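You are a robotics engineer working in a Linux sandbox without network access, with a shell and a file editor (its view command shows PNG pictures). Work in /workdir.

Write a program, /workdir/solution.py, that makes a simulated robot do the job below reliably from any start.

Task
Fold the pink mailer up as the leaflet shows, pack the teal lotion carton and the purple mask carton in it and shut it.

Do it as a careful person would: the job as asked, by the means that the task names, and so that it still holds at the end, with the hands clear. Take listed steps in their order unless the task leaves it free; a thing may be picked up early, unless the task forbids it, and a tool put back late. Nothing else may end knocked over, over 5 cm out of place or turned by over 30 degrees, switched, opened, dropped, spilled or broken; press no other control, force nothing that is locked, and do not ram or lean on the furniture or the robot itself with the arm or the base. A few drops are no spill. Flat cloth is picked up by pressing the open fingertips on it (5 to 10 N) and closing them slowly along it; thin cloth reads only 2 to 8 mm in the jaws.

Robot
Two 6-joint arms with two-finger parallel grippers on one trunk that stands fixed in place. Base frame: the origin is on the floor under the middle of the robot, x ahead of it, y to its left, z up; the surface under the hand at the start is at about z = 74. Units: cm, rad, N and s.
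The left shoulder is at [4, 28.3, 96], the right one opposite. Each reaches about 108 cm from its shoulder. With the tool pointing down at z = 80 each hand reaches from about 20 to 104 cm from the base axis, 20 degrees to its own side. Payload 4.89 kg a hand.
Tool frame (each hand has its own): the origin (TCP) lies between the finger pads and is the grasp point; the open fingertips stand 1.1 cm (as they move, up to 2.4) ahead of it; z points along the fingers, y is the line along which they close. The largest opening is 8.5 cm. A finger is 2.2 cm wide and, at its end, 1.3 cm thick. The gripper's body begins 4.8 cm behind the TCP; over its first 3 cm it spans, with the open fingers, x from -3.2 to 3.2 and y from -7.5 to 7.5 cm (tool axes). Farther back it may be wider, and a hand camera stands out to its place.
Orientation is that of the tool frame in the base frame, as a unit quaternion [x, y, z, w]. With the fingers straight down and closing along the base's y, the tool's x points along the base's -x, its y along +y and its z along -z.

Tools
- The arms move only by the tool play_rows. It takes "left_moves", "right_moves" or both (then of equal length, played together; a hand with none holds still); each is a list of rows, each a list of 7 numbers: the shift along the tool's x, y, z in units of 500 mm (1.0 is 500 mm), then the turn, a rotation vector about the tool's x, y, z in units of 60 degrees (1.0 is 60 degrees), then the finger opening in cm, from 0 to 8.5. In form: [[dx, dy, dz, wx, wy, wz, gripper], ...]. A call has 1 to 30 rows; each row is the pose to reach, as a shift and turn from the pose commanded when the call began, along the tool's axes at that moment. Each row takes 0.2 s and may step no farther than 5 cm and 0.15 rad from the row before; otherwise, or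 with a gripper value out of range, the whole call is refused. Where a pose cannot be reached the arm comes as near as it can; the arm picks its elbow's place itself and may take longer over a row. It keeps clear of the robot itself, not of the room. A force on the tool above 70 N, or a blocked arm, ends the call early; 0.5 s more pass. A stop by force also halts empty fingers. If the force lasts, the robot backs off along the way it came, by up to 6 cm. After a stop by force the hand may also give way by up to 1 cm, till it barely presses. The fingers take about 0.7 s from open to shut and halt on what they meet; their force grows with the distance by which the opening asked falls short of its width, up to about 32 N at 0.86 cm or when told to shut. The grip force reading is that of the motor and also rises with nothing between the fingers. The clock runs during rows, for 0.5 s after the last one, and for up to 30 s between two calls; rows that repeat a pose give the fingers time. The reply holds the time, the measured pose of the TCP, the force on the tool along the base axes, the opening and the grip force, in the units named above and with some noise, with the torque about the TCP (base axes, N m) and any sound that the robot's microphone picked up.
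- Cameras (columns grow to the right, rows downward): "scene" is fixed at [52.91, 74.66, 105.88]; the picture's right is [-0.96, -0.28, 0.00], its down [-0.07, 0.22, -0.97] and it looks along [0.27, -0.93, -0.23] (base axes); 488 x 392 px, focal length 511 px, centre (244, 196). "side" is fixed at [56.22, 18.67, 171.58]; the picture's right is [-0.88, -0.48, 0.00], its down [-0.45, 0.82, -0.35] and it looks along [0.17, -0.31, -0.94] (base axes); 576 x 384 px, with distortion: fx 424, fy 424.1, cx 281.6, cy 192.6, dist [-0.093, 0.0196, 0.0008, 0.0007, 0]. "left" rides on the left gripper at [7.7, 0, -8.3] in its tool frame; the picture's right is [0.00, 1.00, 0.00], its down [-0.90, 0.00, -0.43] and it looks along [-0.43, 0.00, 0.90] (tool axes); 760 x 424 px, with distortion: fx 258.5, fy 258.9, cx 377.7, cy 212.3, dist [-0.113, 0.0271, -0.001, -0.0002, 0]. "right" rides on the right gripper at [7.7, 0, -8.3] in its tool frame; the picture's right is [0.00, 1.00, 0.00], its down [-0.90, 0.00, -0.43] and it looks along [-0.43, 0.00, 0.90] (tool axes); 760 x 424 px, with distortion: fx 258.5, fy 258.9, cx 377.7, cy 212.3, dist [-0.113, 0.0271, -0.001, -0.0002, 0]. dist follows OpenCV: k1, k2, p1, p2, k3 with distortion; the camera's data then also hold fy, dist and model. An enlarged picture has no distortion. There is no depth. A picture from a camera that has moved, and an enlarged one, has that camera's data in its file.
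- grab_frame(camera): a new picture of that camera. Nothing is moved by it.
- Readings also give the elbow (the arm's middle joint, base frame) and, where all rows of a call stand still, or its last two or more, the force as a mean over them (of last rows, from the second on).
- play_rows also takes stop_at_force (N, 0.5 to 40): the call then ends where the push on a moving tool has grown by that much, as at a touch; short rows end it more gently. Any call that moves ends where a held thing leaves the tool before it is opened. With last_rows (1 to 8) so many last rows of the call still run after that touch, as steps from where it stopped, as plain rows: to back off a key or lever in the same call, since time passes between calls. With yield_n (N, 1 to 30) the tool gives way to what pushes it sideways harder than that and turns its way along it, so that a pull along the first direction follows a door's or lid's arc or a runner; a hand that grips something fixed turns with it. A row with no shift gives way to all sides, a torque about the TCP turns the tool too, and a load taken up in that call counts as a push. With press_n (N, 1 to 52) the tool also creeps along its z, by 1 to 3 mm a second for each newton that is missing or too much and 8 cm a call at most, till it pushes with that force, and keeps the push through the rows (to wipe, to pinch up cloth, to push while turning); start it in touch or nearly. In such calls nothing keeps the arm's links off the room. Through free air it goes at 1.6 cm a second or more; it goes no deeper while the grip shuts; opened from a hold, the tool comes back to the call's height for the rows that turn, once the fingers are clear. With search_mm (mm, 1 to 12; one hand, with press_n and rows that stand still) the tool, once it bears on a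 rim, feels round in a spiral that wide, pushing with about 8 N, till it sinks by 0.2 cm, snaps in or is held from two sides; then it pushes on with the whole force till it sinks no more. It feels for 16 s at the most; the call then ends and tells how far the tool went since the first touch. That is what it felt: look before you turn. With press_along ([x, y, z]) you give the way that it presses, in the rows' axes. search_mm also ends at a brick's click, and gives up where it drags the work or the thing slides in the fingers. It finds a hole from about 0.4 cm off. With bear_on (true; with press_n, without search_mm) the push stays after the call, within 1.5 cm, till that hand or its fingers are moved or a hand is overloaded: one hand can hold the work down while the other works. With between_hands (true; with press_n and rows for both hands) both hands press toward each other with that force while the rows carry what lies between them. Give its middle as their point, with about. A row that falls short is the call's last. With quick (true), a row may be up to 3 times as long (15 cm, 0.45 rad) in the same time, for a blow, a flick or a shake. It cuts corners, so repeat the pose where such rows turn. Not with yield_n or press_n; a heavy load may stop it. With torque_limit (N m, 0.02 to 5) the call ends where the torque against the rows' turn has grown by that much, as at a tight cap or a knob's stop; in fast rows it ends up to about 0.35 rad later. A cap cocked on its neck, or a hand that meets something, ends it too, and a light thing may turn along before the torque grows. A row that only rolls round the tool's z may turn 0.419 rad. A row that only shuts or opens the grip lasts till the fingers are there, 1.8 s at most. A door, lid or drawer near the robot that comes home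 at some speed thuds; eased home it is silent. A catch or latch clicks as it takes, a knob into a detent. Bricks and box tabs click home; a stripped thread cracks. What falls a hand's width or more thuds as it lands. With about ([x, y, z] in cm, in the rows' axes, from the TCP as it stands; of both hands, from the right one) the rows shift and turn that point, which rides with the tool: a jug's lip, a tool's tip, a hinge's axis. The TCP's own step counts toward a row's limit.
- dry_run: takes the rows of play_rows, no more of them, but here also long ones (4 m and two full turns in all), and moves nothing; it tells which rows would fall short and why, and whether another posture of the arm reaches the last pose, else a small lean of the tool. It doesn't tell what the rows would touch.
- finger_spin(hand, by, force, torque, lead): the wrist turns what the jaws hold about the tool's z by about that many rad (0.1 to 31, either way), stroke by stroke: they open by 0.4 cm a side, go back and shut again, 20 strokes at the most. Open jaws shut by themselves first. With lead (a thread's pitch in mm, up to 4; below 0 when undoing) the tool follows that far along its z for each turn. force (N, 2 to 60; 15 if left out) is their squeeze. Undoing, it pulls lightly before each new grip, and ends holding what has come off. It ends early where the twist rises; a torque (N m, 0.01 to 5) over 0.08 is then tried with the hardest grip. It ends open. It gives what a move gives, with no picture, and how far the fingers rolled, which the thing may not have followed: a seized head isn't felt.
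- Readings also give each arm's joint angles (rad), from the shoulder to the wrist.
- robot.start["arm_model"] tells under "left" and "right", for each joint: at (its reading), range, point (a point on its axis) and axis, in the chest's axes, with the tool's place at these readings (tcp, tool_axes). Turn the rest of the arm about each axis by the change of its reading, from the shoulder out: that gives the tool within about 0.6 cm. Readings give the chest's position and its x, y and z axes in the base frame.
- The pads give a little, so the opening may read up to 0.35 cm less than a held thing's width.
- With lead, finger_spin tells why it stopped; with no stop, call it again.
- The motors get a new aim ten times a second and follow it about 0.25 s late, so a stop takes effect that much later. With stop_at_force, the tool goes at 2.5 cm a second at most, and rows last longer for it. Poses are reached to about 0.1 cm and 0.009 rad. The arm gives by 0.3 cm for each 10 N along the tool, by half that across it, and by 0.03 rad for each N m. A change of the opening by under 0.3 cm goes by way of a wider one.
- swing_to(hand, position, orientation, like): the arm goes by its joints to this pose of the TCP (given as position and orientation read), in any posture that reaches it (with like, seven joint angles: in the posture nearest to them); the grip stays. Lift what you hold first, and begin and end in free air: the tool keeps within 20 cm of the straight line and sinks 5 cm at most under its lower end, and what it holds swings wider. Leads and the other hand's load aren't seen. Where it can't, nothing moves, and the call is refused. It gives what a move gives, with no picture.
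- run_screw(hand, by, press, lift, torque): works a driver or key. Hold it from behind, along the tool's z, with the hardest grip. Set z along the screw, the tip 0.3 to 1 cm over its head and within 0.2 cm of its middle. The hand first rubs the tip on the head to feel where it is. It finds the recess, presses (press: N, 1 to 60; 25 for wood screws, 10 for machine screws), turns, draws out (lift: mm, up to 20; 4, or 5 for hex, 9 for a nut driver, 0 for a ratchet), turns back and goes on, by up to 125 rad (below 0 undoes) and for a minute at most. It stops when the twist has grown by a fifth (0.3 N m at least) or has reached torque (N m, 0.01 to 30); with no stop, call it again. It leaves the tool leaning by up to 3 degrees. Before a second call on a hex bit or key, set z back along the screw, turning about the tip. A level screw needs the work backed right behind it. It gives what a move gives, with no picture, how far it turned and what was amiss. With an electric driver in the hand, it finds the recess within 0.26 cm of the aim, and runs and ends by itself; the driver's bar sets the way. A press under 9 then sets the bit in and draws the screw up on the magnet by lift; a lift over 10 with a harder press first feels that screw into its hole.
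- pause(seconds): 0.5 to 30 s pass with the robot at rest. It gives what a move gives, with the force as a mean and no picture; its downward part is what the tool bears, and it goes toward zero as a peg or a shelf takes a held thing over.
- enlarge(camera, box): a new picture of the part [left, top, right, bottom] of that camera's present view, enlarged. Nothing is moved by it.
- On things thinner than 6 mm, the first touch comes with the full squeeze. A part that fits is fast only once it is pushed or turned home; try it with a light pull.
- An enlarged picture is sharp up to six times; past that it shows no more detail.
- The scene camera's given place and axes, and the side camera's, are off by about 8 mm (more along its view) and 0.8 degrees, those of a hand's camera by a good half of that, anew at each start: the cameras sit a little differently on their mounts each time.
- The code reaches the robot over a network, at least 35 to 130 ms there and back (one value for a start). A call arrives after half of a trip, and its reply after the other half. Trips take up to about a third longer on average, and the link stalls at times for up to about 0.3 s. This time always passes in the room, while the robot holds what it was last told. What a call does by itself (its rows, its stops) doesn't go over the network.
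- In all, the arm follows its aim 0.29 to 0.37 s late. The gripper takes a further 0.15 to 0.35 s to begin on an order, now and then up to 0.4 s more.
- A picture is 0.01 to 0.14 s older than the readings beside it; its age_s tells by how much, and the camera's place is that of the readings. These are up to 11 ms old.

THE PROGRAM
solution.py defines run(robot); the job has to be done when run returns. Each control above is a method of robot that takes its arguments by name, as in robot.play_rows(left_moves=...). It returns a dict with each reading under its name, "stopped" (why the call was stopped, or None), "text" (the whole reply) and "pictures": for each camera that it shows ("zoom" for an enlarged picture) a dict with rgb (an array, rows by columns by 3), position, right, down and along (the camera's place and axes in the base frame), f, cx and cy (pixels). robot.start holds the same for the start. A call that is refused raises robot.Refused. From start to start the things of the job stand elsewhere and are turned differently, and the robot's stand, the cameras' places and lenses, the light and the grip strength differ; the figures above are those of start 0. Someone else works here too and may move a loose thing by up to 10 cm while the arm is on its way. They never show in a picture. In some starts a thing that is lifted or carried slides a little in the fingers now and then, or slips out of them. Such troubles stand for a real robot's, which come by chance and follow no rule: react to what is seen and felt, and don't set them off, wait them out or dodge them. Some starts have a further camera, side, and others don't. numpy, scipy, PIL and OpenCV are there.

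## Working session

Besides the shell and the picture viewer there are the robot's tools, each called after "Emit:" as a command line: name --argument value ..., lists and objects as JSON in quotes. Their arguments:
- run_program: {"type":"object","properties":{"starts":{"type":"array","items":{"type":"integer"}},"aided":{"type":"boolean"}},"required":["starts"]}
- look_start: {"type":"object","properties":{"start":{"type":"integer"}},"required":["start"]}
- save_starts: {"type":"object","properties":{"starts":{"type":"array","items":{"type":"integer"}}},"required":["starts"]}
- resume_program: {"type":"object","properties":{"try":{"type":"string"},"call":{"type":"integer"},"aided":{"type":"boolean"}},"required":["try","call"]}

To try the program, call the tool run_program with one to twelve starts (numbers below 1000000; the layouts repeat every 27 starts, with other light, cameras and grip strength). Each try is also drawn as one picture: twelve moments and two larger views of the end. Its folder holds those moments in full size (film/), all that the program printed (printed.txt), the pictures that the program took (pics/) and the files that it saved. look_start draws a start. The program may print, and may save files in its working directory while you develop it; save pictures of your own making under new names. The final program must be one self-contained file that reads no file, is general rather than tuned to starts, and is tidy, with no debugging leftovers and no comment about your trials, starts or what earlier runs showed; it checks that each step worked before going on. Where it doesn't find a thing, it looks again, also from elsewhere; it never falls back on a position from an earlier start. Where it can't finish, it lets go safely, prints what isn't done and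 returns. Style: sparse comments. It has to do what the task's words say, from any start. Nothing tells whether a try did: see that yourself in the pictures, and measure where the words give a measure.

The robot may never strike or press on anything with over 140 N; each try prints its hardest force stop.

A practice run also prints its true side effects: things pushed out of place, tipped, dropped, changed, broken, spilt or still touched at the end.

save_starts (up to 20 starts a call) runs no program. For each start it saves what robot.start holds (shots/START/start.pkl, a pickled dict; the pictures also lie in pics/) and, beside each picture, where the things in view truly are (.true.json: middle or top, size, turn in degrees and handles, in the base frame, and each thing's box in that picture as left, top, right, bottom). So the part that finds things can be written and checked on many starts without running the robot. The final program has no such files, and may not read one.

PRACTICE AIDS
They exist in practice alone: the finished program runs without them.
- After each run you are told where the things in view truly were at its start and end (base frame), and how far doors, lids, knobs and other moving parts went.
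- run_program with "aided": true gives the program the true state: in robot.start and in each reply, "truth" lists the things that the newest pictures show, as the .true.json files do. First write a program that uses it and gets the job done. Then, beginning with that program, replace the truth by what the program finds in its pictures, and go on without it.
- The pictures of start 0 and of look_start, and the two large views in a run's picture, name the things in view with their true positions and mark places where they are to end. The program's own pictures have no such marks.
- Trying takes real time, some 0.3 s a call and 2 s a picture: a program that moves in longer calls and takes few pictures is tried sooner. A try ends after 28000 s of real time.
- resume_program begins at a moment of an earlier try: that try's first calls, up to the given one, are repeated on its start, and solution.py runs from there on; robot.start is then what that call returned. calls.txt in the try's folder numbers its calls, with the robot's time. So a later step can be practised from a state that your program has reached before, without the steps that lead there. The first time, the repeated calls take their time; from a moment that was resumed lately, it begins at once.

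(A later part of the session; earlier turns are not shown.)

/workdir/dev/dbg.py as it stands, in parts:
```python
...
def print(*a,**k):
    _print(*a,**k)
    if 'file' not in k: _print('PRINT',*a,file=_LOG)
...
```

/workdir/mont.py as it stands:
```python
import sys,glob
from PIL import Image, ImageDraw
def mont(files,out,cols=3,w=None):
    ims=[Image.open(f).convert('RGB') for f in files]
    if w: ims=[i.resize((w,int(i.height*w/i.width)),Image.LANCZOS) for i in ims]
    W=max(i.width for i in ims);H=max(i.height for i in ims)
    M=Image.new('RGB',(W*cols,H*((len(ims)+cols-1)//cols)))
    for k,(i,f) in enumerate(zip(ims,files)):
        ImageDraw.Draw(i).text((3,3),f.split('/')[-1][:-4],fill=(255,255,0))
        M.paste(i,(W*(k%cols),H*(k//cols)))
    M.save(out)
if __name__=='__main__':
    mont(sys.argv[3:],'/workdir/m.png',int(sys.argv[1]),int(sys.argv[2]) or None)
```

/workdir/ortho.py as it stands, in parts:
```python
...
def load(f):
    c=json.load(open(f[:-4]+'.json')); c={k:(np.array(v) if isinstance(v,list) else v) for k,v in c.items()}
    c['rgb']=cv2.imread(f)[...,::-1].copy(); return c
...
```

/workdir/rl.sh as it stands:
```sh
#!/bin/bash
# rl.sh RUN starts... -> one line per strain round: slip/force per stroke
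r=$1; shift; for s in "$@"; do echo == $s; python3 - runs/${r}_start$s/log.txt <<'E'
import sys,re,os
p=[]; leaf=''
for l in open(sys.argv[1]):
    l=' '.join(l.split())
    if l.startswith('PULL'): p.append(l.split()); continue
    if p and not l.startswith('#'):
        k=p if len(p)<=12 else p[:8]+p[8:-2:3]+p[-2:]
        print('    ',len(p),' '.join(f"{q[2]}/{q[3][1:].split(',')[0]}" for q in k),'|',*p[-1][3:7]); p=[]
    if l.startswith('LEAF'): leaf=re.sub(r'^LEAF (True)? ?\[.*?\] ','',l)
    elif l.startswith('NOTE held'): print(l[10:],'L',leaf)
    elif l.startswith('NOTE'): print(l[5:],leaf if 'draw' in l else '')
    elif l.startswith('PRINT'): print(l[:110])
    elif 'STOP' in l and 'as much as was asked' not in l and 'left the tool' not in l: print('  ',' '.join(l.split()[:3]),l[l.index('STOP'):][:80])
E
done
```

```bash
cd /workdir && cat dev/core.py; sed -n 1,28p dev/see.py
```

```text
import re

import cv2
import numpy as np
from scipy.spatial.transform import Rotation as Rot

HANDS = ('left', 'right')
HAND = {-1: 'left', 1: 'right'}
UP = np.array([0., 0., 1.])
DOWN = np.diag([-1., 1., -1.])
SHUT, OPEN = 0., 8.5
CARD = .24


class Trouble(Exception):
    """A step went wrong and may be tried again."""


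class Defeat(Exception):
    """A step has run out of tries."""


def vec(*v):
    return np.array(v, float)


def unit(v):
    return np.asarray(v, float) / np.linalg.norm(v)


def sin(deg):
    return np.sin(np.radians(deg))


def cos(deg):
    return np.cos(np.radians(deg))


def wrap(deg):
    return (deg + 180) % 360 - 180


def rotv(v):
    return cv2.Rodrigues(np.asarray(v, float))[0]


def rz(deg):
    return rotv([0, 0, np.radians(deg)])


def turn_between(a, b):
    return Rot.from_matrix(a.T @ b).as_rotvec()


def split(R):
    """Tool orientation as a lean vector and a roll from straight down."""
    axis = np.cross(UP, -R[:, 2])
    size = np.linalg.norm(axis)
    lean = axis / size * np.arctan2(size, -R[2, 2]) if size > 1e-9 else np.zeros(3)
    Z = rotv(-lean) @ R @ DOWN
    return np.r_[lean[:2], np.arctan2(Z[1, 0], Z[0, 0])]


def join(a):
    return rotv([a[0], a[1], 0]) @ rotv([0, 0, a[2]]) @ DOWN


def tip_length(grip):
    return np.sqrt(5.7 ** 2 - max(grip / 2 - .68, 0) ** 2) - 3.31


def tip(point, R, grip=SHUT):
    """Pose that puts the middle of the fingertips at the point."""
    return point - R[:, 2] * tip_length(grip), R, grip


def against(point, normal, R, grip=SHUT):
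    """Pose in which the fingertips just touch the face with this outward normal."""
    x, y, z = np.abs(normal @ R)
    return tip(point + normal * (1.1 * x + grip / 2 * y + max(.75 * y, 1.3 * y - .6 * z)), R, grip)


def shifted(pose, by):
    return pose[0] + by, pose[1], pose[2]


def backed(pose, by):
    return shifted(pose, -by * pose[1][:, 2])


def swung(pose, pivot, axis, deg):
    R = rotv(axis * np.radians(deg))
    return pivot + R @ (pose[0] - pivot), R @ pose[1], pose[2]


def as_row(start, pose):
    shift, turn = (pose[0] - start[0]) @ start[1] / 50, turn_between(start[1], pose[1]) / np.radians(60)
    return [float(v) for v in (*shift, *turn, np.clip(pose[2], SHUT, OPEN))]


class Place:
    """Frame on the table: x to the right (mirrored for side -1), y ahead, z up."""

    def __init__(self, origin, yaw=-90., side=1):
        self.origin, self.yaw, self.side = np.asarray(origin, float), yaw, side
        self.axes = rz(yaw) @ np.diag([side, 1., 1.])

    def on(self, side):
        return Place(self.origin, self.yaw, side)

    def at(self, *p):
        return self.origin + self.axes @ vec(*p)

    def dir(self, *v):
        return self.axes @ vec(*v)

    def local(self, p):
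        return (np.asarray(p) - self.origin) @ self.axes

    def tool(self, toward=0., lean=0., roll=0.):
        """Tool leaning toward an azimuth; at roll 0 its camera is on the near side, at 90 toward +x."""
        axis = np.cross(UP, self.dir(cos(toward), sin(toward), 0))
        return rotv(axis * np.radians(lean)) @ rz(self.yaw + 90 + self.side * roll) @ DOWN


class Arms:
    def __init__(self, robot):
        self.robot, self.last = robot, robot.start
        self.aim = {}
        for h in HANDS:
            grip = self.opening(h)
            self.aim[h] = (*self.pose(h), min(grip, OPEN) if grip > .45 else SHUT)

    def pose(self, h):
        return vec(*self.last[h + '_position']), Rot.from_quat(self.last[h + '_orientation']).as_matrix()

    def opening(self, h):
        return self.last[h + '_opening']

    def fingertips(self, h):
        p, R, grip = self.aim[h]
        return p + R[:, 2] * tip_length(grip)

    def force(self, h):
        return vec(*self.last.get(h + '_mean force', self.last[h + '_ft_force']))

    def rows(self, ways, step, turn):
        now = {h: self.aim[h] for h in ways}
        rows = {h: [] for h in ways}
        for k in range(max(map(len, ways.values()))):
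            goal = {h: w[min(k, len(w) - 1)] for h, w in ways.items()}
            ends = {h: (split(now[h][1]), split(goal[h][1])) for h in ways}
            n = max(max(np.linalg.norm(goal[h][0] - now[h][0]) / step, np.linalg.norm(b - a) * 1.15 / turn)
                    for h, (a, b) in ends.items())
            n = max(1, int(np.ceil(n - 1e-6)))
            for h, (a, b) in ends.items():
                (p, _, g), (q, _, e) = now[h], goal[h]
                rows[h] += [(p + (q - p) * t, join(a + (b - a) * t), g + (e - g) * t) for t in np.arange(1, n + 1) / n]
            now = goal
        return rows

    def move(self, ways, step=3.5, turn=.14, settle=0, carrying=False, **options):
        """Play waypoints (position, orientation, opening) per hand; returns why it stopped, if it did."""
        rows = {h: r + r[-1:] * settle for h, r in self.rows(ways, step, turn).items()}
        while any(rows.values()):
            moves = {h + '_moves': [as_row(self.aim[h], pose) for pose in r[:30]] for h, r in rows.items()}
            self.last = reply = self.robot.play_rows(**moves, **options)
            stopped, played = reply['stopped'], max(map(len, moves.values()))
            if stopped:
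                row = re.search(r'row (\d+)', stopped)
                played = min(played, int(row.group(1))) if row else played
            elif any('out of reach' in key for key in reply):
                stopped = 'out of reach'
            for h, r in rows.items():
                goal = r[played - 1]
                self.aim[h] = (*self.pose(h), goal[2]) if stopped or 'press_n' in options else goal
            if stopped and (carrying or 'left the tool' not in stopped):
                return stopped
            if stopped:
                rows = self.rows({h: r[played - 1:] for h, r in rows.items()}, step * 1.01, turn * 1.01)
            else:
                rows = {h: r[played:] for h, r in rows.items()}

    def rest(self, ways, **options):
        """End in free air, where the measured pose is the commanded one; a press leaves the two apart."""
        self.run(ways, settle=2, **options)
        for h in ways:
            self.aim[h] = (*self.pose(h), self.aim[h][2])

    def run(self, ways, **options):
        stopped = self.move(ways, **options)
        if stopped:
            raise Trouble(f'a move was stopped: {stopped}')

    def go(self, h, *way, **options):
        self.run({h: way}, **options)

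    def both(self, left, right, **options):
        self.run({'left': left, 'right': right}, **options)

    def touch(self, h, *way, newtons=3, step=.35):
        return bool(self.move({h: way}, step=step, stop_at_force=newtons))

    def ease(self, h, *way, short=0.):
        """Move slowly through what should be free air, up to this distance from the end."""
        if self.touch(h, *way, newtons=5, step=1) and np.linalg.norm(self.aim[h][0] - way[-1][0]) > short:
            raise Trouble(f'the {h} hand met something unexpected')

    def reaches(self, h, *way):
        rows = self.rows({h: way}, 60, .8)[h]
        try:
            return 'every row is in reach' in self.robot.dry_run(**{h + '_moves': [as_row(self.aim[h], r) for r in rows]})['text']
        except self.robot.Refused:
            return False

    def grip(self, h, opening):
        self.go(h, (*self.aim[h][:2], opening), settle=1)
        return self.opening(h)

    def shift(self, h, by, **options):
        return self.go(h, shifted(self.aim[h], by), **options)

    def wait(self, seconds):
        self.last = self.robot.pause(seconds=seconds)

    def bear(self, h, newtons):
        """Press straight down and keep pressing."""
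        along = [float(v) for v in -UP @ self.aim[h][1]]
        self.go(h, self.aim[h], settle=6, press_n=newtons, press_along=along, bear_on=True)


def mirrored(half):
    return half + [(-x, y) for x, y in half[::-1]]


def mailer_panels():
    """Name: (parent, point on the crease, way out from it, outline in the flat blank)."""
    panels = {
        'base': (None, None, None, mirrored([(8.82, -5.15), (8.82, 5.15)])),
        'front': ('base', (0, -5.15), (0, -1), mirrored([(8.6, -5.15), (8.6, -11.27), (1.2, -11.27), (.4, -10.4)])),
        'back': ('base', (0, 5.15), (0, 1), mirrored([(8.6, 5.15), (8.6, 11.3)])),
        'lid': ('back', (0, 11.24), (0, 1), mirrored([(7.8, 11.24), (7.8, 21.25)])),
        'flap': ('lid', (0, 21.2), (0, 1), mirrored([(7.35, 21.2), (7.3, 24.9), (7., 25.7), (6.4, 26.25), (5.5, 26.5)]))}
    ear = [(8.49, 5.5), (12.9, 5.5), (13.3, 5.9), (13.3, 9.5), (10.8, 10.9), (8.49, 11.1)]
    wing = [(7.7, 11.45), (9.1, 11.75), (10.4, 12.6), (11.7, 13.95), (12.95, 15.7), (12.95, 18.65), (7.7, 20.55)]
    for side, name in HAND.items():
        for part, parent, outline in (
                ('front ear', 'front', [(x, -y) for x, y in ear]), ('back ear', 'back', ear), ('wing', 'lid', wing),
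                ('outer', 'base', [(8.82, -5.27), (15, -5.27), (15, 5.27), (8.82, 5.27)]),
                ('top', name + ' outer', [(14.92, -4.92), (15.6, -4.92), (15.6, 4.92), (14.92, 4.92)]),
                ('inner', name + ' top', [(15.6, -4.92), (21.47, -4.62), (21.47, 4.62), (15.6, 4.92)])):
            panels[f'{name} {part}'] = parent, (side * outline[0][0], 0), (side, 0), [(side * x, y) for x, y in outline]
    return panels


PANELS = mailer_panels()
```

```bash
cd /workdir && ls -d runs/06[5-7]_*; grep -n -A42 'def unhook' dev/job_v67.py | cut -c1-190; for s in 31 41 45; do ./rl.sh 067 $s 2>/dev/null | cut -c1-170 | head -24; done
```

```text
runs/065_start0
runs/065_start13
runs/065_start14
runs/065_start17
runs/065_start18
runs/065_start23
runs/065_start31
runs/065_start4
runs/065_start41
runs/065_start45
runs/066_start0
runs/066_start13
runs/066_start14
runs/066_start17
runs/066_start18
runs/066_start22
runs/066_start23
runs/066_start31
runs/066_start4
runs/066_start40
runs/066_start41
runs/066_start49
runs/067_start13
runs/067_start14
runs/067_start17
runs/067_start18
runs/067_start22
runs/067_start31
runs/067_start4
runs/067_start41
runs/067_start49
runs/067_start6
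621:    def unhook(self):
622-        """A fingertip pins the blank while the other hand pushes the stand sideways, off the tab."""
623-        arms, home, (x, _) = self.arms, place_of(self.home), self.under_stand()
624-        tab, centre = self.tab()[0], home.local(self.spot.origin)[0]
625-        side = min(HAND, key=lambda s: np.abs(x - tab + 22 * s - centre).max() - .5 * s * tab)
626-        travel = 23 - side * tab
627-        travel /= np.ceil(travel / 14)
628-        self.line_up(Place([max(self.edge + 28, 84), home.at(side * travel, 0, 0)[1], self.top], home.yaw))
629-        if not self.hooked():
630-            return
631-        frame, pusher, holder, tab = place_of(self.leaflet).on(side), HAND[side], HAND[-side], side * self.tab()[0]
632-        pin = against(frame.at(min(tab - 3, 17.5), -3.5 if tab + travel > 17 else -2.6, CARD), UP, frame.tool(-155, 30))
633-        end, way = against(frame.at(LEAFLET.width / 2, 1, 2.2), frame.dir(1, 0, 0), frame.tool(-15, 45)), frame.dir(-1, 0, 0)
634-        arms.go(pusher, shifted(end, frame.dir(4, -6, 11)), shifted(end, frame.dir(2.5, 0, 8)))
635-        arms.ease(pusher, shifted(end, -2.5 * way))
636-        arms.go(holder, shifted(pin, frame.dir(0, -3, 11)), shifted(pin, UP), settle=1)
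637-        arms.bear(holder, 40)
638-        _log('  NOTE unhook side', side, 'tab', round(tab, 1), 'travel', round(travel, 1), 't', round(arms.last['time']))
639-        gone = 0
640-        for _ in range(20):
641-            push = -arms.force(pusher) @ way
642-            if gone > travel + .5:
643-                break
644-            gone += np.clip((46 - push) / 20, 0, 2)
645-            arms.move({pusher: [shifted(end, gone * way)]}, step=.5, settle=2)
646-            _log(f"  PULL 0 0:{gone:.1f} P{-arms.force(pusher) @ way:.0f},{arms.force(holder) @ way:.0f},{arms.force(pusher) @ frame.dir(0, 1, 0):.0f},{arms.force(pusher)[2]:.0f} A{arms.
647-        _log(_snap(self, holder))
648-        arms.go(pusher, shifted(arms.aim[pusher], -3 * way), shifted(arms.aim[pusher], frame.dir(8, -4, 12)), step=2)
649-        self.lift_off(holder)
650-        self.leaflet.update(state_of(Place(frame.origin + gone * way, frame.yaw)))
651-
652-    def push_leaflet(self):
653-        ahead = place_of(self.leaflet).dir(0, 1, 0)
654-        now, goal = ([on_board(state, 13 * side, 4.5, 45) for side in HAND] for state in (self.leaflet, self.home))
655-        self.arms.both(*([shifted(pose, 8 * UP - 5 * ahead), shifted(pose, -2 * ahead)] for pose in now))
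656-        self.arms.move({h: [a, shifted(b, -.5 * ahead)] for h, a, b in zip(HANDS, now, goal)}, step=1, stop_at_force=20)
657-        self.leaflet = {**self.home, 'x': (self.home['x'] + self.leaflet['x']) / 2}
658-        self.arms.both(*([shifted(self.arms.aim[h], by) for by in (-3 * ahead, 8 * UP - 8 * ahead)] for h in HANDS))
659-
660-    def flatten(self, wall):
661-        """One fingertip pins the blank while the other rocks down on the wall that served as a handle."""
662-        blank, overhang = place_of(self.mailer), self.edge - self.crease(wall).origin[0]
663-        if overhang > 1:
== 31
draw left inner 4.2 [0. 0.] [92.72 -16.07] -88.4 [-7.8 3.3]
draw left inner 0.1 [0.05 0. ] [87.83 -15.77] -85.1 [-7.3 4.8]
draw left inner -3.1 [0.03 0.03] [84.97 -15.55] -83.2 [-7.4 5.2]
left t 78 [56. -7.] [ 2.2 -0.4] skew 19 [-1.8 32.3] str 56 L [89.43 -16.89] -83.1 [-7.6 5.4]
regrip 
     11 -6:-0.1/24 -6:0.2/33 -6:0.3/42 -14:1.2/30 -22:2.1/31 -30:2.8/33 -31:3.4/38 -23:3.8/43 -31:4.6/40 -23:5.5/42 -17:6.0/47 | P47,-52,2,20 g2.33 M-1.9 A-4
left t 115 [51. -2.] [-3.1 -0.1] skew -25 [ 3.4 34.6] str 48 L [82.78 -16.67] -126.9 [-1.1 2.8]
regrip 
     9 8:0.2/19 10:1.1/22 10:1.3/33 10:1.5/41 18:1.9/37 26:2.5/39 34:3.8/27 35:4.3/33 27:4.8/39 | P39,-40,-3,13 g1.92 M0.9 A3
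left t 152 [51. -5.] [ 0.4 -0.3] skew 4 [-2. 36.] str 40 L [86.15 -15.93] -98.1 [-5.3 1.3]
     9 0:0.0/22 0:0.2/34 0:0.3/38 -8:0.6/34 -15:1.1/32 -7:1.1/41 -15:1.8/28 -7:2.2/34 -1:2.1/42 | P42,-43,4,13 g0.57 M-1.6 A-4
left t 182 [54. -5.] [-0.1 -0.3] skew -21 [ 3.8 35.1] str 40 L [88.26 -14.34] -122.4 [1.4 2.2]
     11 4:0.4/17 4:0.7/29 4:0.9/37 12:1.2/34 20:1.7/32 28:2.1/34 29:2.2/38 21:2.3/39 29:3.6/19 21:3.6/36 15:3.4/43 | P43,-42,-2,11 g0.59 M1.6 A4
left t 216 [52. -4.] [-0.9 -0.2] skew 1 [-4.2 37.4] str 40 L [89.04 -13.09] -98.9 [-6.1 -0.3]
PRINT move the purple mask carton aside: the purple mask carton has moved
unhook side -1 tab 2.0 travel 10.4 t 317 
     20 0:2.0/32 0:2.7/38 0:3.1/41 0:3.4/41 0:3.6/40 0:3.9/40 0:4.2/39 0:4.5/37 0:5.0/37 0:6.4/36 0:7.8/37 0:9.2/37 0:9.7/37 0:10.1/32 | P32,21,7,3 A40 -7
unhook side -1 tab 2.5 travel 10.2 t 389 
     13 0:2.0/30 0:2.8/38 0:3.2/41 0:3.4/42 0:3.7/41 0:3.9/41 0:4.1/41 0:4.4/34 0:5.0/38 0:9.4/6 0:11.4/8 | P8,14,-9,6 A40 -3
unhook side -1 tab 2.7 travel 10.1 t 451 
     16 0:2.0/29 0:2.8/38 0:3.3/40 0:3.6/39 0:3.9/39 0:4.3/40 0:4.6/38 0:4.9/38 0:5.4/37 0:6.7/35 0:9.9/7 0:11.8/9 | P9,14,-11,6 A38 -1
   #297 t499 slide:1298 STOP stopped in row 6 (right hand): the force on the tool passed its limit at 70
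== 41
draw right inner 1.8 [0. 0.] [99.43 12.55] -98.8 [0.4 3.7]
draw right inner -0.0 [0.03 0.03] [95.62 11.67] -99.9 [0.2 4.7]
left t 57 [66. 23.] [ 1.8 -0.5] skew 21 [-1.8 32.5] str 56 L [96.51 10.76] -97.0 [0. 5.3]
regrip 
     12 -8:0.4/15 -8:1.3/20 -8:1.8/30 -8:2.5/33 -8:2.9/36 -8:3.2/40 -16:3.7/35 -24:4.6/36 -32:5.3/37 -33:6.3/33 -25:6.3/48 -17:6.8/46 | P46,-49,3,15 g2.43 M-1.8 A-3
left t 100 [51. 28.] [-3.1 0.5] skew 1 [-3.8 37.2] str 48 L [83.58 10.56] -116.8 [-1.2 -0.1]
   #84 t104 draw_by:1040 STOP stopped in row 13 (left hand): the force on the tool passed its limit at 77
PRINT free the blank from the leaflet: a move was stopped: stopped in row 13 (left hand): the force on the too
PRINT move the purple mask carton aside: the purple mask carton has moved
unhook side 1 tab 2.6 travel 10.1 t 256 
     20 0:2.0/26 0:3.0/35 0:3.5/40 0:3.8/41 0:4.1/42 0:4.3/42 0:4.5/41 0:4.8/42 0:5.0/38 0:6.2/38 0:7.5/39 0:8.8/37 0:9.3/32 0:10.0/37 | P37,22,11,3 A39 -7
PRINT move the purple mask carton aside: the purple mask carton is out of reach
unhook side 1 tab 3.0 travel 10.0 t 343 
     20 0:2.0/26 0:3.0/36 0:3.5/41 0:3.8/43 0:3.9/44 0:4.0/44 0:4.1/42 0:4.3/44 0:4.4/42 0:5.0/43 0:5.6/42 0:6.2/42 0:6.4/42 0:6.6/41 | P41,22,12,-1 A41 -7
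unhook side 1 tab 3.6 travel 9.7 t 410 
     15 0:2.0/26 0:3.0/34 0:3.6/37 0:4.1/38 0:4.5/37 0:4.9/37 0:5.4/37 0:5.8/38 0:6.2/37 0:7.6/37 0:8.5/-0 0:10.5/7 | P7,15,-8,5 A39 -4
unhook side 1 tab 3.8 travel 9.6 t 471 
     18 0:2.0/27 0:2.9/35 0:3.5/40 0:3.8/42 0:4.0/41 0:4.2/41 0:4.4/41 0:4.7/40 0:5.0/40 0:6.1/37 0:7.4/37 0:9.9/6 0:11.9/7 | P7,14,-8,6 A39 -3
== 45
```

```bash
cd /workdir && for s in 4 14 18; do ./rl.sh 066 $s 2>/dev/null | cut -c1-210 | head -22; done; cat geo.py | head -40; ls shots | head -40; ls dev/job_v*
```

```text
== 4
draw left inner 4.1 [0. 0.] [92.63 -15.94] -88.8 [-7.5 3.2]
draw left inner -0.5 [ 0.05 -0.01] [87.00 -15.63] -86.3 [-7.3 4.7]
left t 59 [56. -3.] [2.5 0. ] skew 22 [-1.7 32.6] str 56 L [88.48 -16.03] -85.8 [-7.4 5.3]
regrip 
creep 
     13 0:0.2/19 0:0.5/32 0:0.7/37 0:1.2/36 0:1.8/32 0:2.2/33 0:2.5/36 0:2.7/40 0:2.9/43 0:3.9/46 0:4.7/36 | P36,-36,-4,23 g1.96 M0.1 A3
left t 125 [52. 2.] [-1.5 -0. ] skew 21 [-1.7 33.9] str 38 L [84.83 -16.54] -87.3 [-8. 4.]
     12 -8:0.3/18 -9:1.2/22 -9:1.6/31 -9:1.7/36 -17:2.0/33 -25:2.5/30 -33:3.0/30 -34:3.2/34 -26:3.3/36 -34:4.3/22 -26:4.8/31 -20:4.4/43 | P43,-45,3,12 g0.39 M-1.7 A-4
left t 156 [51. 3.] [-3.7 -0.1] skew -25 [ 3.3 34.6] str 38 L [81.59 -14.84] -131.9 [-1.5 2.8]
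regrip 
     17 8:0.3/18 10:0.8/27 10:1.3/31 10:1.4/35 18:1.7/34 26:2.1/31 34:2.6/30 35:2.8/34 27:3.0/36 19:4.1/30 27:4.1/37 19:3.8/42 21:3.8/38 | P38,-38,-3,4 g0.32 M1.2 A4
left t 204 [52. -0.] [0.5 0. ] skew 1 [-3.3 37.4] str 38 L [87.06 -13.74] -105.6 [-7. -0.3]
regrip 
lever -3.7 11 
     5 0:0.6/13 0:1.0/24 0:1.1/29 0:1.3/33 0:1.4/38 | P38,-34,5,14 g0.38 M0.9 A-8
left t 237 [54. 3.] [-2.4 -0. ] skew 1 [-2. 37.4] str 38 L [88.77 -12.78] -105.0 [-5.7 -0.3]
lever -3.7 15 
     6 0:0.6/13 0:1.0/24 0:1.3/26 0:1.4/31 0:1.6/36 0:1.7/37 | P37,-34,6,14 g0.37 M1.1 A-8
left t 264 [54. 4.] [-2.5 -0.4] skew 1 [-2. 37.4] str 38 L [89.13 -11.84] -103.8 [-5.7 -0.3]
lever -3.7 19 
     5 0:0.8/9 0:1.4/17 0:1.9/27 0:1.9/34 0:2.1/36 | P36,-32,9,12 g0.41 M1.1 A-12
== 14
draw right inner 1.7 [0. 0.] [99.33 12.44] -98.5 [0.3 3.7]
draw right inner 1.1 [0. 0.] [96.98 12.14] -99.0 [0.1 4.6]
draw right inner -1.9 [0. 0.] [93.48 11.82] -99.2 [-0. 5.]
left t 77 [66. 20.] [ 1.3 -0.2] skew 14 [-1.9 32.1] str 56 L [96.21 9.12] -101.4 [-0. 5.5]
regrip 
     11 -1:0.4/16 -1:0.7/29 -1:0.9/40 -9:1.7/31 -17:2.7/30 -25:3.7/28 -26:4.2/35 -18:4.5/43 -26:5.2/43 -18:5.9/45 -12:6.4/49 | P49,-42,1,15 g0.30 M-1.6 A-6
left t 122 [53. 25.] [-3.1 -0.2] skew -16 [ 3.4 35.4] str 56 L [86.07 7.93] -130.2 [5.3 1.9]
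regrip 
     12 1:0.4/15 1:0.9/26 1:1.3/33 1:1.6/39 9:1.9/39 17:2.4/41 25:3.0/41 26:3.9/35 18:3.9/48 10:4.0/52 2:4.2/52 -2:4.1/55 | P55,-52,1,19 g0.44 M1.2 A1
left t 166 [56. 23.] [-0. 0.1] skew 21 [-3.6 35. ] str 56 L [89.27 9.33] -92.5 [-2.6 2.3]
     10 -4:0.6/13 -4:1.1/22 -4:1.8/29 -4:2.4/34 -4:2.9/36 -4:3.3/37 -4:3.9/34 -12:4.8/30 -20:5.5/33 -28:6.2/37 | P37,-38,-1,13 g0.39 M0.8 A4
left t 200 [48. 24.] [ 2. -0.6] skew -1 [ 2. 35.4] str 56 L [81.79 12.60] -113.9 [2.2 1.7]
     13 0:0.4/17 0:0.7/29 0:1.1/37 0:1.3/40 8:1.6/39 15:2.1/41 7:2.8/39 -1:3.1/48 -9:3.3/51 3:3.7/53 11:3.9/53 | P53,-53,-7,17 g0.39 M0.6 A3
left t 240 [50. 26.] [ 3.7 -0.2] skew 28 [-3.3 34.6] str 56 L [84.60 13.18] -87.3 [-4.2 2.8]
regrip 
     11 -8:0.5/14 -13:1.1/23 -13:1.7/27 -13:2.1/35 -13:2.4/39 -21:2.8/38 -29:3.4/40 -37:4.0/38 -38:4.7/39 -30:5.0/45 -22:4.6/59 | P59,-58,-0,19 g0.36 M-2.1 A-0
left t 285 [45. 32.] [ 0. -0.] skew 1 [-4.6 37.2] str 56 L [77.77 13.39] -116.2 [-5.9 -0.2]
regrip 
lever -1.3 11 
     9 0:0.8/10 0:1.2/21 0:1.7/31 0:1.9/35 0:2.1/39 0:2.2/43 0:2.5/47 0:2.7/51 0:2.7/52 | P52,-48,9,15 g0.73 M1.1 A-13
left t 329 [63. 35.] [-2.8 -0.5] skew 1 [-2.7 37.5] str 52 L [95.46 14.78] -115.5 [-3.8 -0.4]
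== 18
draw left inner 9.4 [0. 0.] [98.67 -3.23] -87.8 [14.3 2.4]
draw left inner -0.9 [0.01 0.01] [87.97 -2.60] -85.6 [14.1 2.5]
left t 65 [ 56. -14.] [ 2.1 -0.2] skew 18 [-2.7 34.4] str 56 L [89.35 -2.53] -85.8 [14.9 3.1]
regrip 
creep 
     12 0:0.1/20 0:0.3/35 0:0.4/41 0:0.5/47 0:0.7/51 0:1.0/53 0:1.2/52 0:1.3/56 0:1.7/53 0:1.8/56 0:2.0/54 0:2.1/54 | P54,-51,0,12 g0.68 M-0.8 A-1
left t 225 [ 55. -10.] [-0.9 -0.1] skew 14 [-2.7 35.3] str 56 L [88.99 -1.31] -88.0 [14.7 2.2]
creep 
     12 0:0.1/21 0:0.1/39 0:0.1/45 0:0.4/49 0:0.5/54 0:0.9/53 0:1.0/55 0:1.1/56 0:1.2/55 0:1.3/56 0:1.4/54 0:1.4/55 | P55,-54,1,11 g0.63 M-1.2 A-3
left t 381 [ 54. -10.] [-0.9 0. ] skew 10 [-2.6 35.7] str 56 L [90.01 -1.02] -91.9 [14.9 1.7]
creep 
import sys,re,numpy as np,cv2
exec(open('dev/core.py').read()+open('dev/see.py').read())
tiles=[]
for d in sys.argv[1:]:
    d,_,k=d.partition(':'); k=int(k or 0)
    st=[];m=None
    for l in open(f'runs/{d}/log.txt'):
        g=re.match(r'\s+SEE True n\d.*?s \[(\S+) (\S+)\] (\S+)',l) or re.match(r'\s+SURVEY \[.*?\] \[(\S+) (\S+)\] (\S+)',l)
        if g:m=dict(x=float(g[1]),y=float(g[2]),z=74.12,yaw=float(g[3]))
        g=re.match(r'\s+LEAF True \[.*?\] \[(\S+) (\S+)\] (\S+)',l)
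        if g:
            lf=dict(x=float(g[1]),y=float(g[2]),z=74,yaw=float(g[3]))
            if m: st.append((m,lf))
    m,lf=st[min(k,len(st)-1)]
    im=np.full((330,420,3),255,np.uint8); P=place_of(lf); s=6
    px=lambda p:(int(210+s*p[0]),int(80-s*p[1]))
    cv2.rectangle(im,px((-21,0)),px((21,12)),(200,200,200),-1)
    C=MAILER.corners(m)
    for f,first in zip(MAILER.faces({}),MAILER.first):
        cv2.polylines(im,[np.array([px(P.local(c)) for c in C[first:first+len(f)]])],True,(180,0,200),1)
    cv2.putText(im,f'{d}:{k}',(3,322),0,.5,(0,0,0),1)
    tiles.append(im)
while len(tiles)%3: tiles.append(tiles[0]*0)
cv2.imwrite('m.png',np.vstack([np.hstack(tiles[i:i+3]) for i in range(0,len(tiles),3)]))
0
1
10
11
12
13
14
15
16
17
18
19
2
20
21
22
23
24
25
26
3
4
5
6
7
8
9
dev/job_v44.py
dev/job_v47.py
dev/job_v53.py
dev/job_v54.py
dev/job_v58.py
dev/job_v59.py
dev/job_v60.py
dev/job_v61.py
dev/job_v62.py
dev/job_v63.py
dev/job_v65.py
dev/job_v66.py
dev/job_v67.py
```

```bash
cd /workdir && grep -n -A14 'def _snap' dev/dbg.py; ls runs/066_start4 runs/066_start4/pics | head -80 | tr '\n' ' '; ls runs/067_start31/pics | wc -l; ls *.png | tr '\n' ' '
```

```text
52:def _snap(job,h):
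53-    job.robot.grab_frame(camera='scene'); v=job.look(h); st,q=_fit(MAILER,v,job.mailer,looseness(job.mailer))
54-    return f'  SNAP #{_CALLS[0]} q{q:.2f} {_mstr(st)} TRUE {_tstr(_T)}'
55-_F={}
56-_wrap('survey',lambda s,r,a,dt:_F.update(on=np.hypot(s.mailer['x']-76.1,s.mailer['y']+19.8)<2.5))
57-def _fault(job,hand):
58-    if _F.get('on') and hand=='right':
59-        _F['on']=0; job.arms.grip(hand,6); raise Trouble('injected')
60-    return ''
61-_print=print; _NP=[0]
62-def print(*a,**k):
63-    _print(*a,**k)
64-    if 'file' not in k: _print('PRINT',*a,file=_LOG)
65-def _save(job,k):
66-    d={n:v for n,v in job.__dict__.items() if n in('top','mailer','edge','clutter','leaflet','home')}
runs/066_start4: calls.txt film film.png job0.pkl job1.pkl log.txt pics printed.txt solution.py  runs/066_start4/pics: 000_left.json 000_left.png 000_right.json 000_right.png 000_scene.json 000_scene.png 000_side.json 000_side.png 002_left.json 002_left.png 003_right.json 003_right.png 006_left.json 006_left.png 007_right.json 007_right.png 010_left.json 010_left.png 011_right.json 011_right.png 014_left.json 014_left.png 015_right.json 015_right.png 024_left.json 024_left.png 025_right.json 025_right.png 028_left.json 028_left.png 029_right.json 029_right.png 042_right.json 042_right.png 071_scene.json 071_scene.png 072_left.json 072_left.png 076_right.json 076_right.png 099_scene.json 099_scene.png 100_left.json 100_left.png 104_right.json 104_right.png 138_scene.json 138_scene.png 139_left.json 139_left.png 143_right.json 143_right.png 163_scene.json 163_scene.png 164_left.json 164_left.png 169_right.json 169_right.png 186_scene.json 186_scene.png 187_left.json 187_left.png 192_right.json 192_right.png 207_scene.json 207_scene.png 208_left.json 208_left.png 152
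m.png m1.png m1_1.png m1_2.png m2.png 
```

```bash
cd /workdir && python3 mont.py 2 900 runs/066_start4/pics/143_right.png runs/066_start4/pics/169_right.png runs/066_start4/pics/192_right.png runs/066_start4/pics/186_scene.png; python3 - <<'E'
import json,glob
t=json.load(open(glob.glob('shots/4/pics/*scene.true.json')[0]))
for k in (t if isinstance(t,list) else t.get('things',t)):
    print(str(k)[:260])
E
```

```text
{'name': 'pink mailer', 'centre': [73.4, -2.7, 74.2], 'size': [17.6, 10.3, 0.3], 'yaw': -25.0, 'tilt': 1, 'foot_top_z': [74.0, 74.5], 'box': [168, 217, 275, 257]}
{'name': 'teal lotion carton', 'centre': [73.1, 35.2, 74.9], 'size': [9.0, 5.0, 1.8], 'yaw': -97.0, 'tilt': 0, 'foot_top_z': [74.0, 75.8], 'box': [164, 140, 189, 163]}
{'name': 'pink mailer inside', 'top': [73.6, -2.4, 74.4], 'size': [13.2, 7.6], 'yaw': -25.0}
{'name': 'purple mask carton', 'centre': [79.9, -31.2, 74.9], 'size': [11.0, 3.4, 1.9], 'yaw': 82.0, 'tilt': 0, 'foot_top_z': [74.0, 75.9], 'box': [305, 299, 357, 369]}
{'name': 'pink mailer left lid wing', 'centre': [71.4, 16.2, 74.3], 'handles': [[69.9, 18.0, 74.3]], 'moves': 'turns', 'axis': [0.43, 0.9, -0.01], 'pivot': [73.4, 15.1, 74.3], 'now': -0.0, 'shut_open': [90.0, 0.0], 'box': [173, 181, 202, 202]}
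{'name': 'pink mailer left back ear', 'centre': [67.2, 9.2, 74.3], 'handles': [[65.5, 9.5, 74.3]], 'moves': 'turns', 'axis': [0.43, 0.9, 0.0], 'pivot': [69.3, 8.4, 74.3], 'now': -0.0, 'shut_open': [90.0, 0.0], 'box': [159, 202, 189, 217]}
{'name': 'pink mailer left inner wall', 'centre': [56.7, 5.2, 74.3], 'handles': [[54.6, 6.2, 74.3]], 'moves': 'turns', 'axis': [0.43, 0.9, 0.02], 'pivot': [59.3, 4.0, 74.2], 'now': 0.0, 'shut_open': [90.0, 0.0], 'box': [98, 214, 145, 246]}
{'name': 'pink mailer left wall top', 'centre': [59.6, 3.8, 74.2], 'moves': 'turns', 'axis': [0.43, 0.9, 0.02], 'pivot': [60.0, 3.7, 74.2], 'now': 0.1, 'shut_open': [90.0, 0.0], 'box': [130, 216, 149, 246]}
{'name': 'pink mailer left outer wall', 'centre': [62.7, 2.4, 74.2], 'moves': 'turns', 'axis': [0.43, 0.9, 0.02], 'pivot': [65.5, 1.1, 74.2], 'now': 0.1, 'shut_open': [90.0, 0.0], 'box': [133, 215, 181, 250]}
{'name': 'pink mailer lid', 'centre': [80.4, 12.0, 74.3], 'moves': 'turns', 'axis': [0.9, -0.43, 0.0], 'pivot': [78.3, 7.4, 74.3], 'now': -0.5, 'shut_open': [90.0, 0.0], 'box': [193, 180, 275, 206]}
{'name': 'pink mailer back wall', 'centre': [77.0, 4.7, 74.3], 'moves': 'turns', 'axis': [0.9, -0.43, 0.0], 'pivot': [75.7, 1.9, 74.3], 'now': -1.1, 'shut_open': [90.0, 0.0], 'box': [183, 202, 275, 223]}
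{'name': 'pink mailer front wall', 'centre': [69.9, -10.1, 74.2], 'moves': 'turns', 'axis': [-0.9, 0.43, 0.0], 'pivot': [71.2, -7.4, 74.2], 'now': 1.1, 'shut_open': [90.0, 0.0], 'box': [160, 249, 269, 279]}
{'name': 'pink mailer tuck flap', 'centre': [83.7, 18.9, 74.2], 'handles': [[84.5, 20.6, 74.2]], 'moves': 'turns', 'axis': [0.9, -0.43, 0.0], 'pivot': [82.5, 16.4, 74.2], 'now': 0.0, 'shut_open': [90.0, 0.0], 'box': [205, 170, 273, 184]}
{'name': 'pink mailer left front ear', 'centre': [60.3, -5.4, 74.2], 'handles': [[58.9, -4.3, 74.2]], 'moves': 'turns', 'axis': [0.43, 0.9, 0.0], 'pivot': [62.2, -6.6, 74.2], 'now': 0.2, 'shut_open': [90.0, 0.0], 'box': [135, 248, 169, 270]}
{'name': 'clamp bar', 'centre': [73.0, 44.8, 75.4], 'size': [23.0, 1.4, 0.9], 'yaw': 0.0, 'tilt': 0, 'foot_top_z': [75.0, 75.9], 'box': [122, 128, 212, 143]}
{'name': 'pink mailer right front ear', 'centre': [79.7, -14.6, 74.2], 'handles': [[81.4, -15.0, 74.2]], 'moves': 'turns', 'axis': [-0.43, -0.9, 0.0], 'pivot': [77.6, -13.8, 74.2], 'now': 0.2, 'shut_open': [90.0, 0.0], 'box': [266, 257, 297, 279]}
```

View /workdir/m.png

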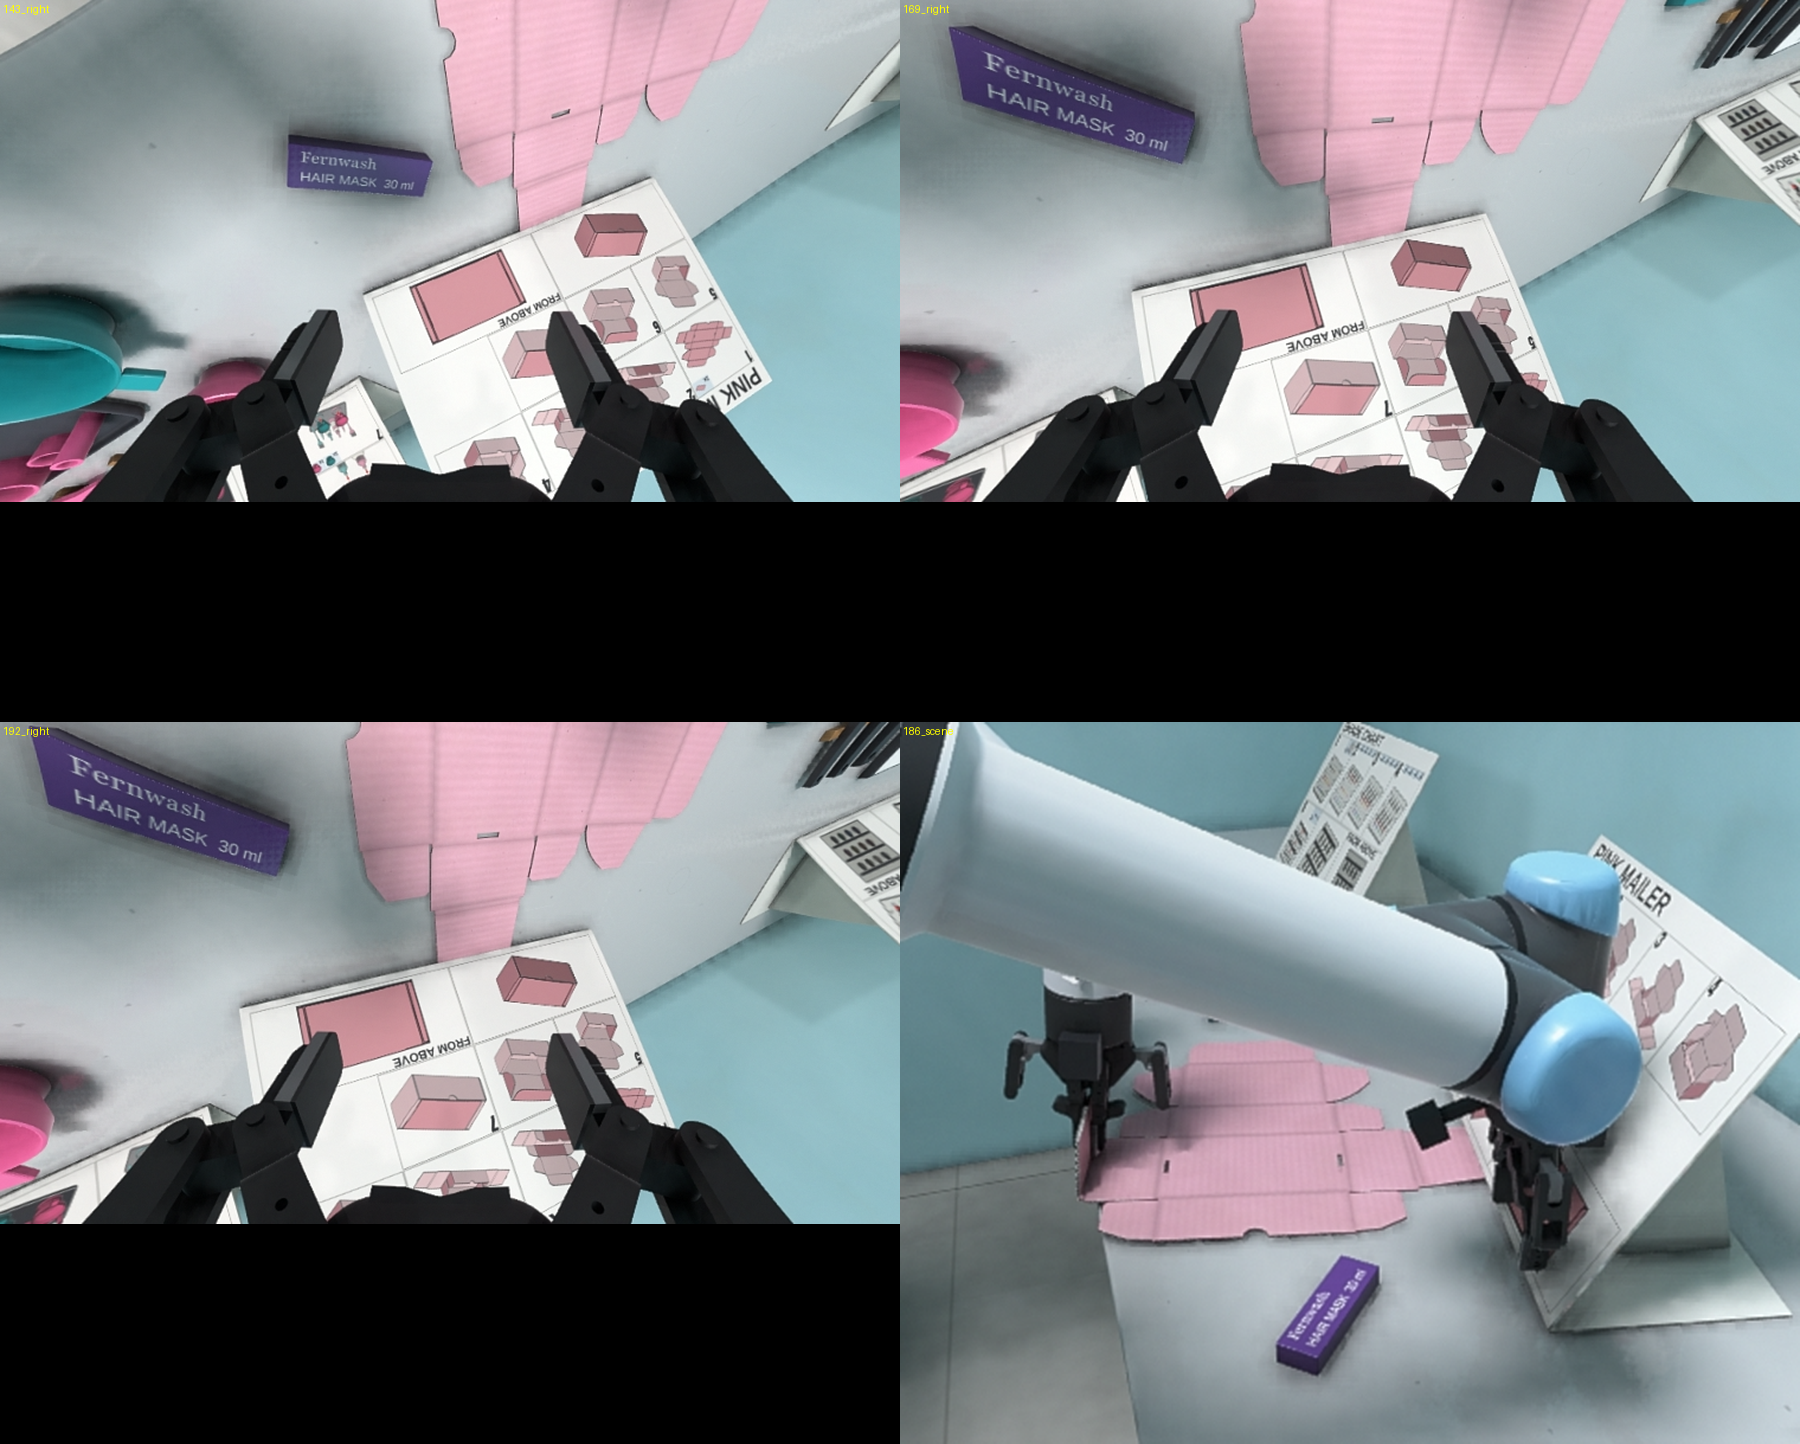

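```bash
cd /workdir && python3 - <<'E'
import cv2,json,numpy as np,glob
exec(open('dev/core.py').read()+open('dev/see.py').read())
a=cv2.imread('runs/066_start4/pics/186_scene.png')[280:350,320:420]
a=cv2.resize(a,None,fx=7,fy=7,interpolation=cv2.INTER_CUBIC)
b=cv2.imread('runs/066_start4/pics/169_right.png')[150:230,340:454]
b=cv2.resize(b,(700,490),interpolation=cv2.INTER_CUBIC)
cv2.imwrite('m.png',np.hstack([a,b]))
E
cat ortho.py | head -30; ls runs/0[0-2]*/pics/*zoom*.png 2>/dev/null | head -40 | tr '\n' ' '; ls runs/05*/pics/*zoom*.png runs/06*/pics/*zoom*.png 2>/dev/null | wc -l
```

```text
import json,numpy as np,cv2,sys
sys.path.insert(0,'dev'); from lib0 import *
def load(f):
    c=json.load(open(f[:-4]+'.json')); c={k:(np.array(v) if isinstance(v,list) else v) for k,v in c.items()}
    c['rgb']=cv2.imread(f)[...,::-1].copy(); return c
def plane(c,O,ex,ey,xr,yr,ppc,grid=1):
    xs=np.arange(xr[0],xr[1],1/ppc); ys=np.arange(yr[1],yr[0],-1/ppc)
    X,Y=np.meshgrid(xs,ys); P=O+X[...,None]*ex+Y[...,None]*ey
    u=project(c,P).astype(np.float32); im=cv2.remap(c['rgb'],u[...,0],u[...,1],cv2.INTER_CUBIC)
    if grid:
        o=im.copy()
        for x in range(int(np.ceil(xr[0])),int(xr[1])+1,grid):
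            px=int(round((x-xr[0])*ppc)); cv2.line(o,(px,0),(px,im.shape[0]),(255,255,0) if x%5==0 else (0,255,255),1)
            if x%5==0: cv2.putText(im,str(x),(px+2,12),0,.45,(255,0,0),1); cv2.putText(o,str(x),(px+2,12),0,.45,(255,0,0),1)
        for y in range(int(np.ceil(yr[0])),int(yr[1])+1,grid):
            py=int(round((yr[1]-y)*ppc)); cv2.line(o,(0,py),(im.shape[1],py),(255,255,0) if y%5==0 else (0,255,255),1)
            if y%5==0: cv2.putText(im,str(y),(2,py-2),0,.45,(255,0,0),1); cv2.putText(o,str(y),(2,py-2),0,.45,(255,0,0),1)
        im=cv2.addWeighted(im,.7,o,.3,0)
    return im
0
```

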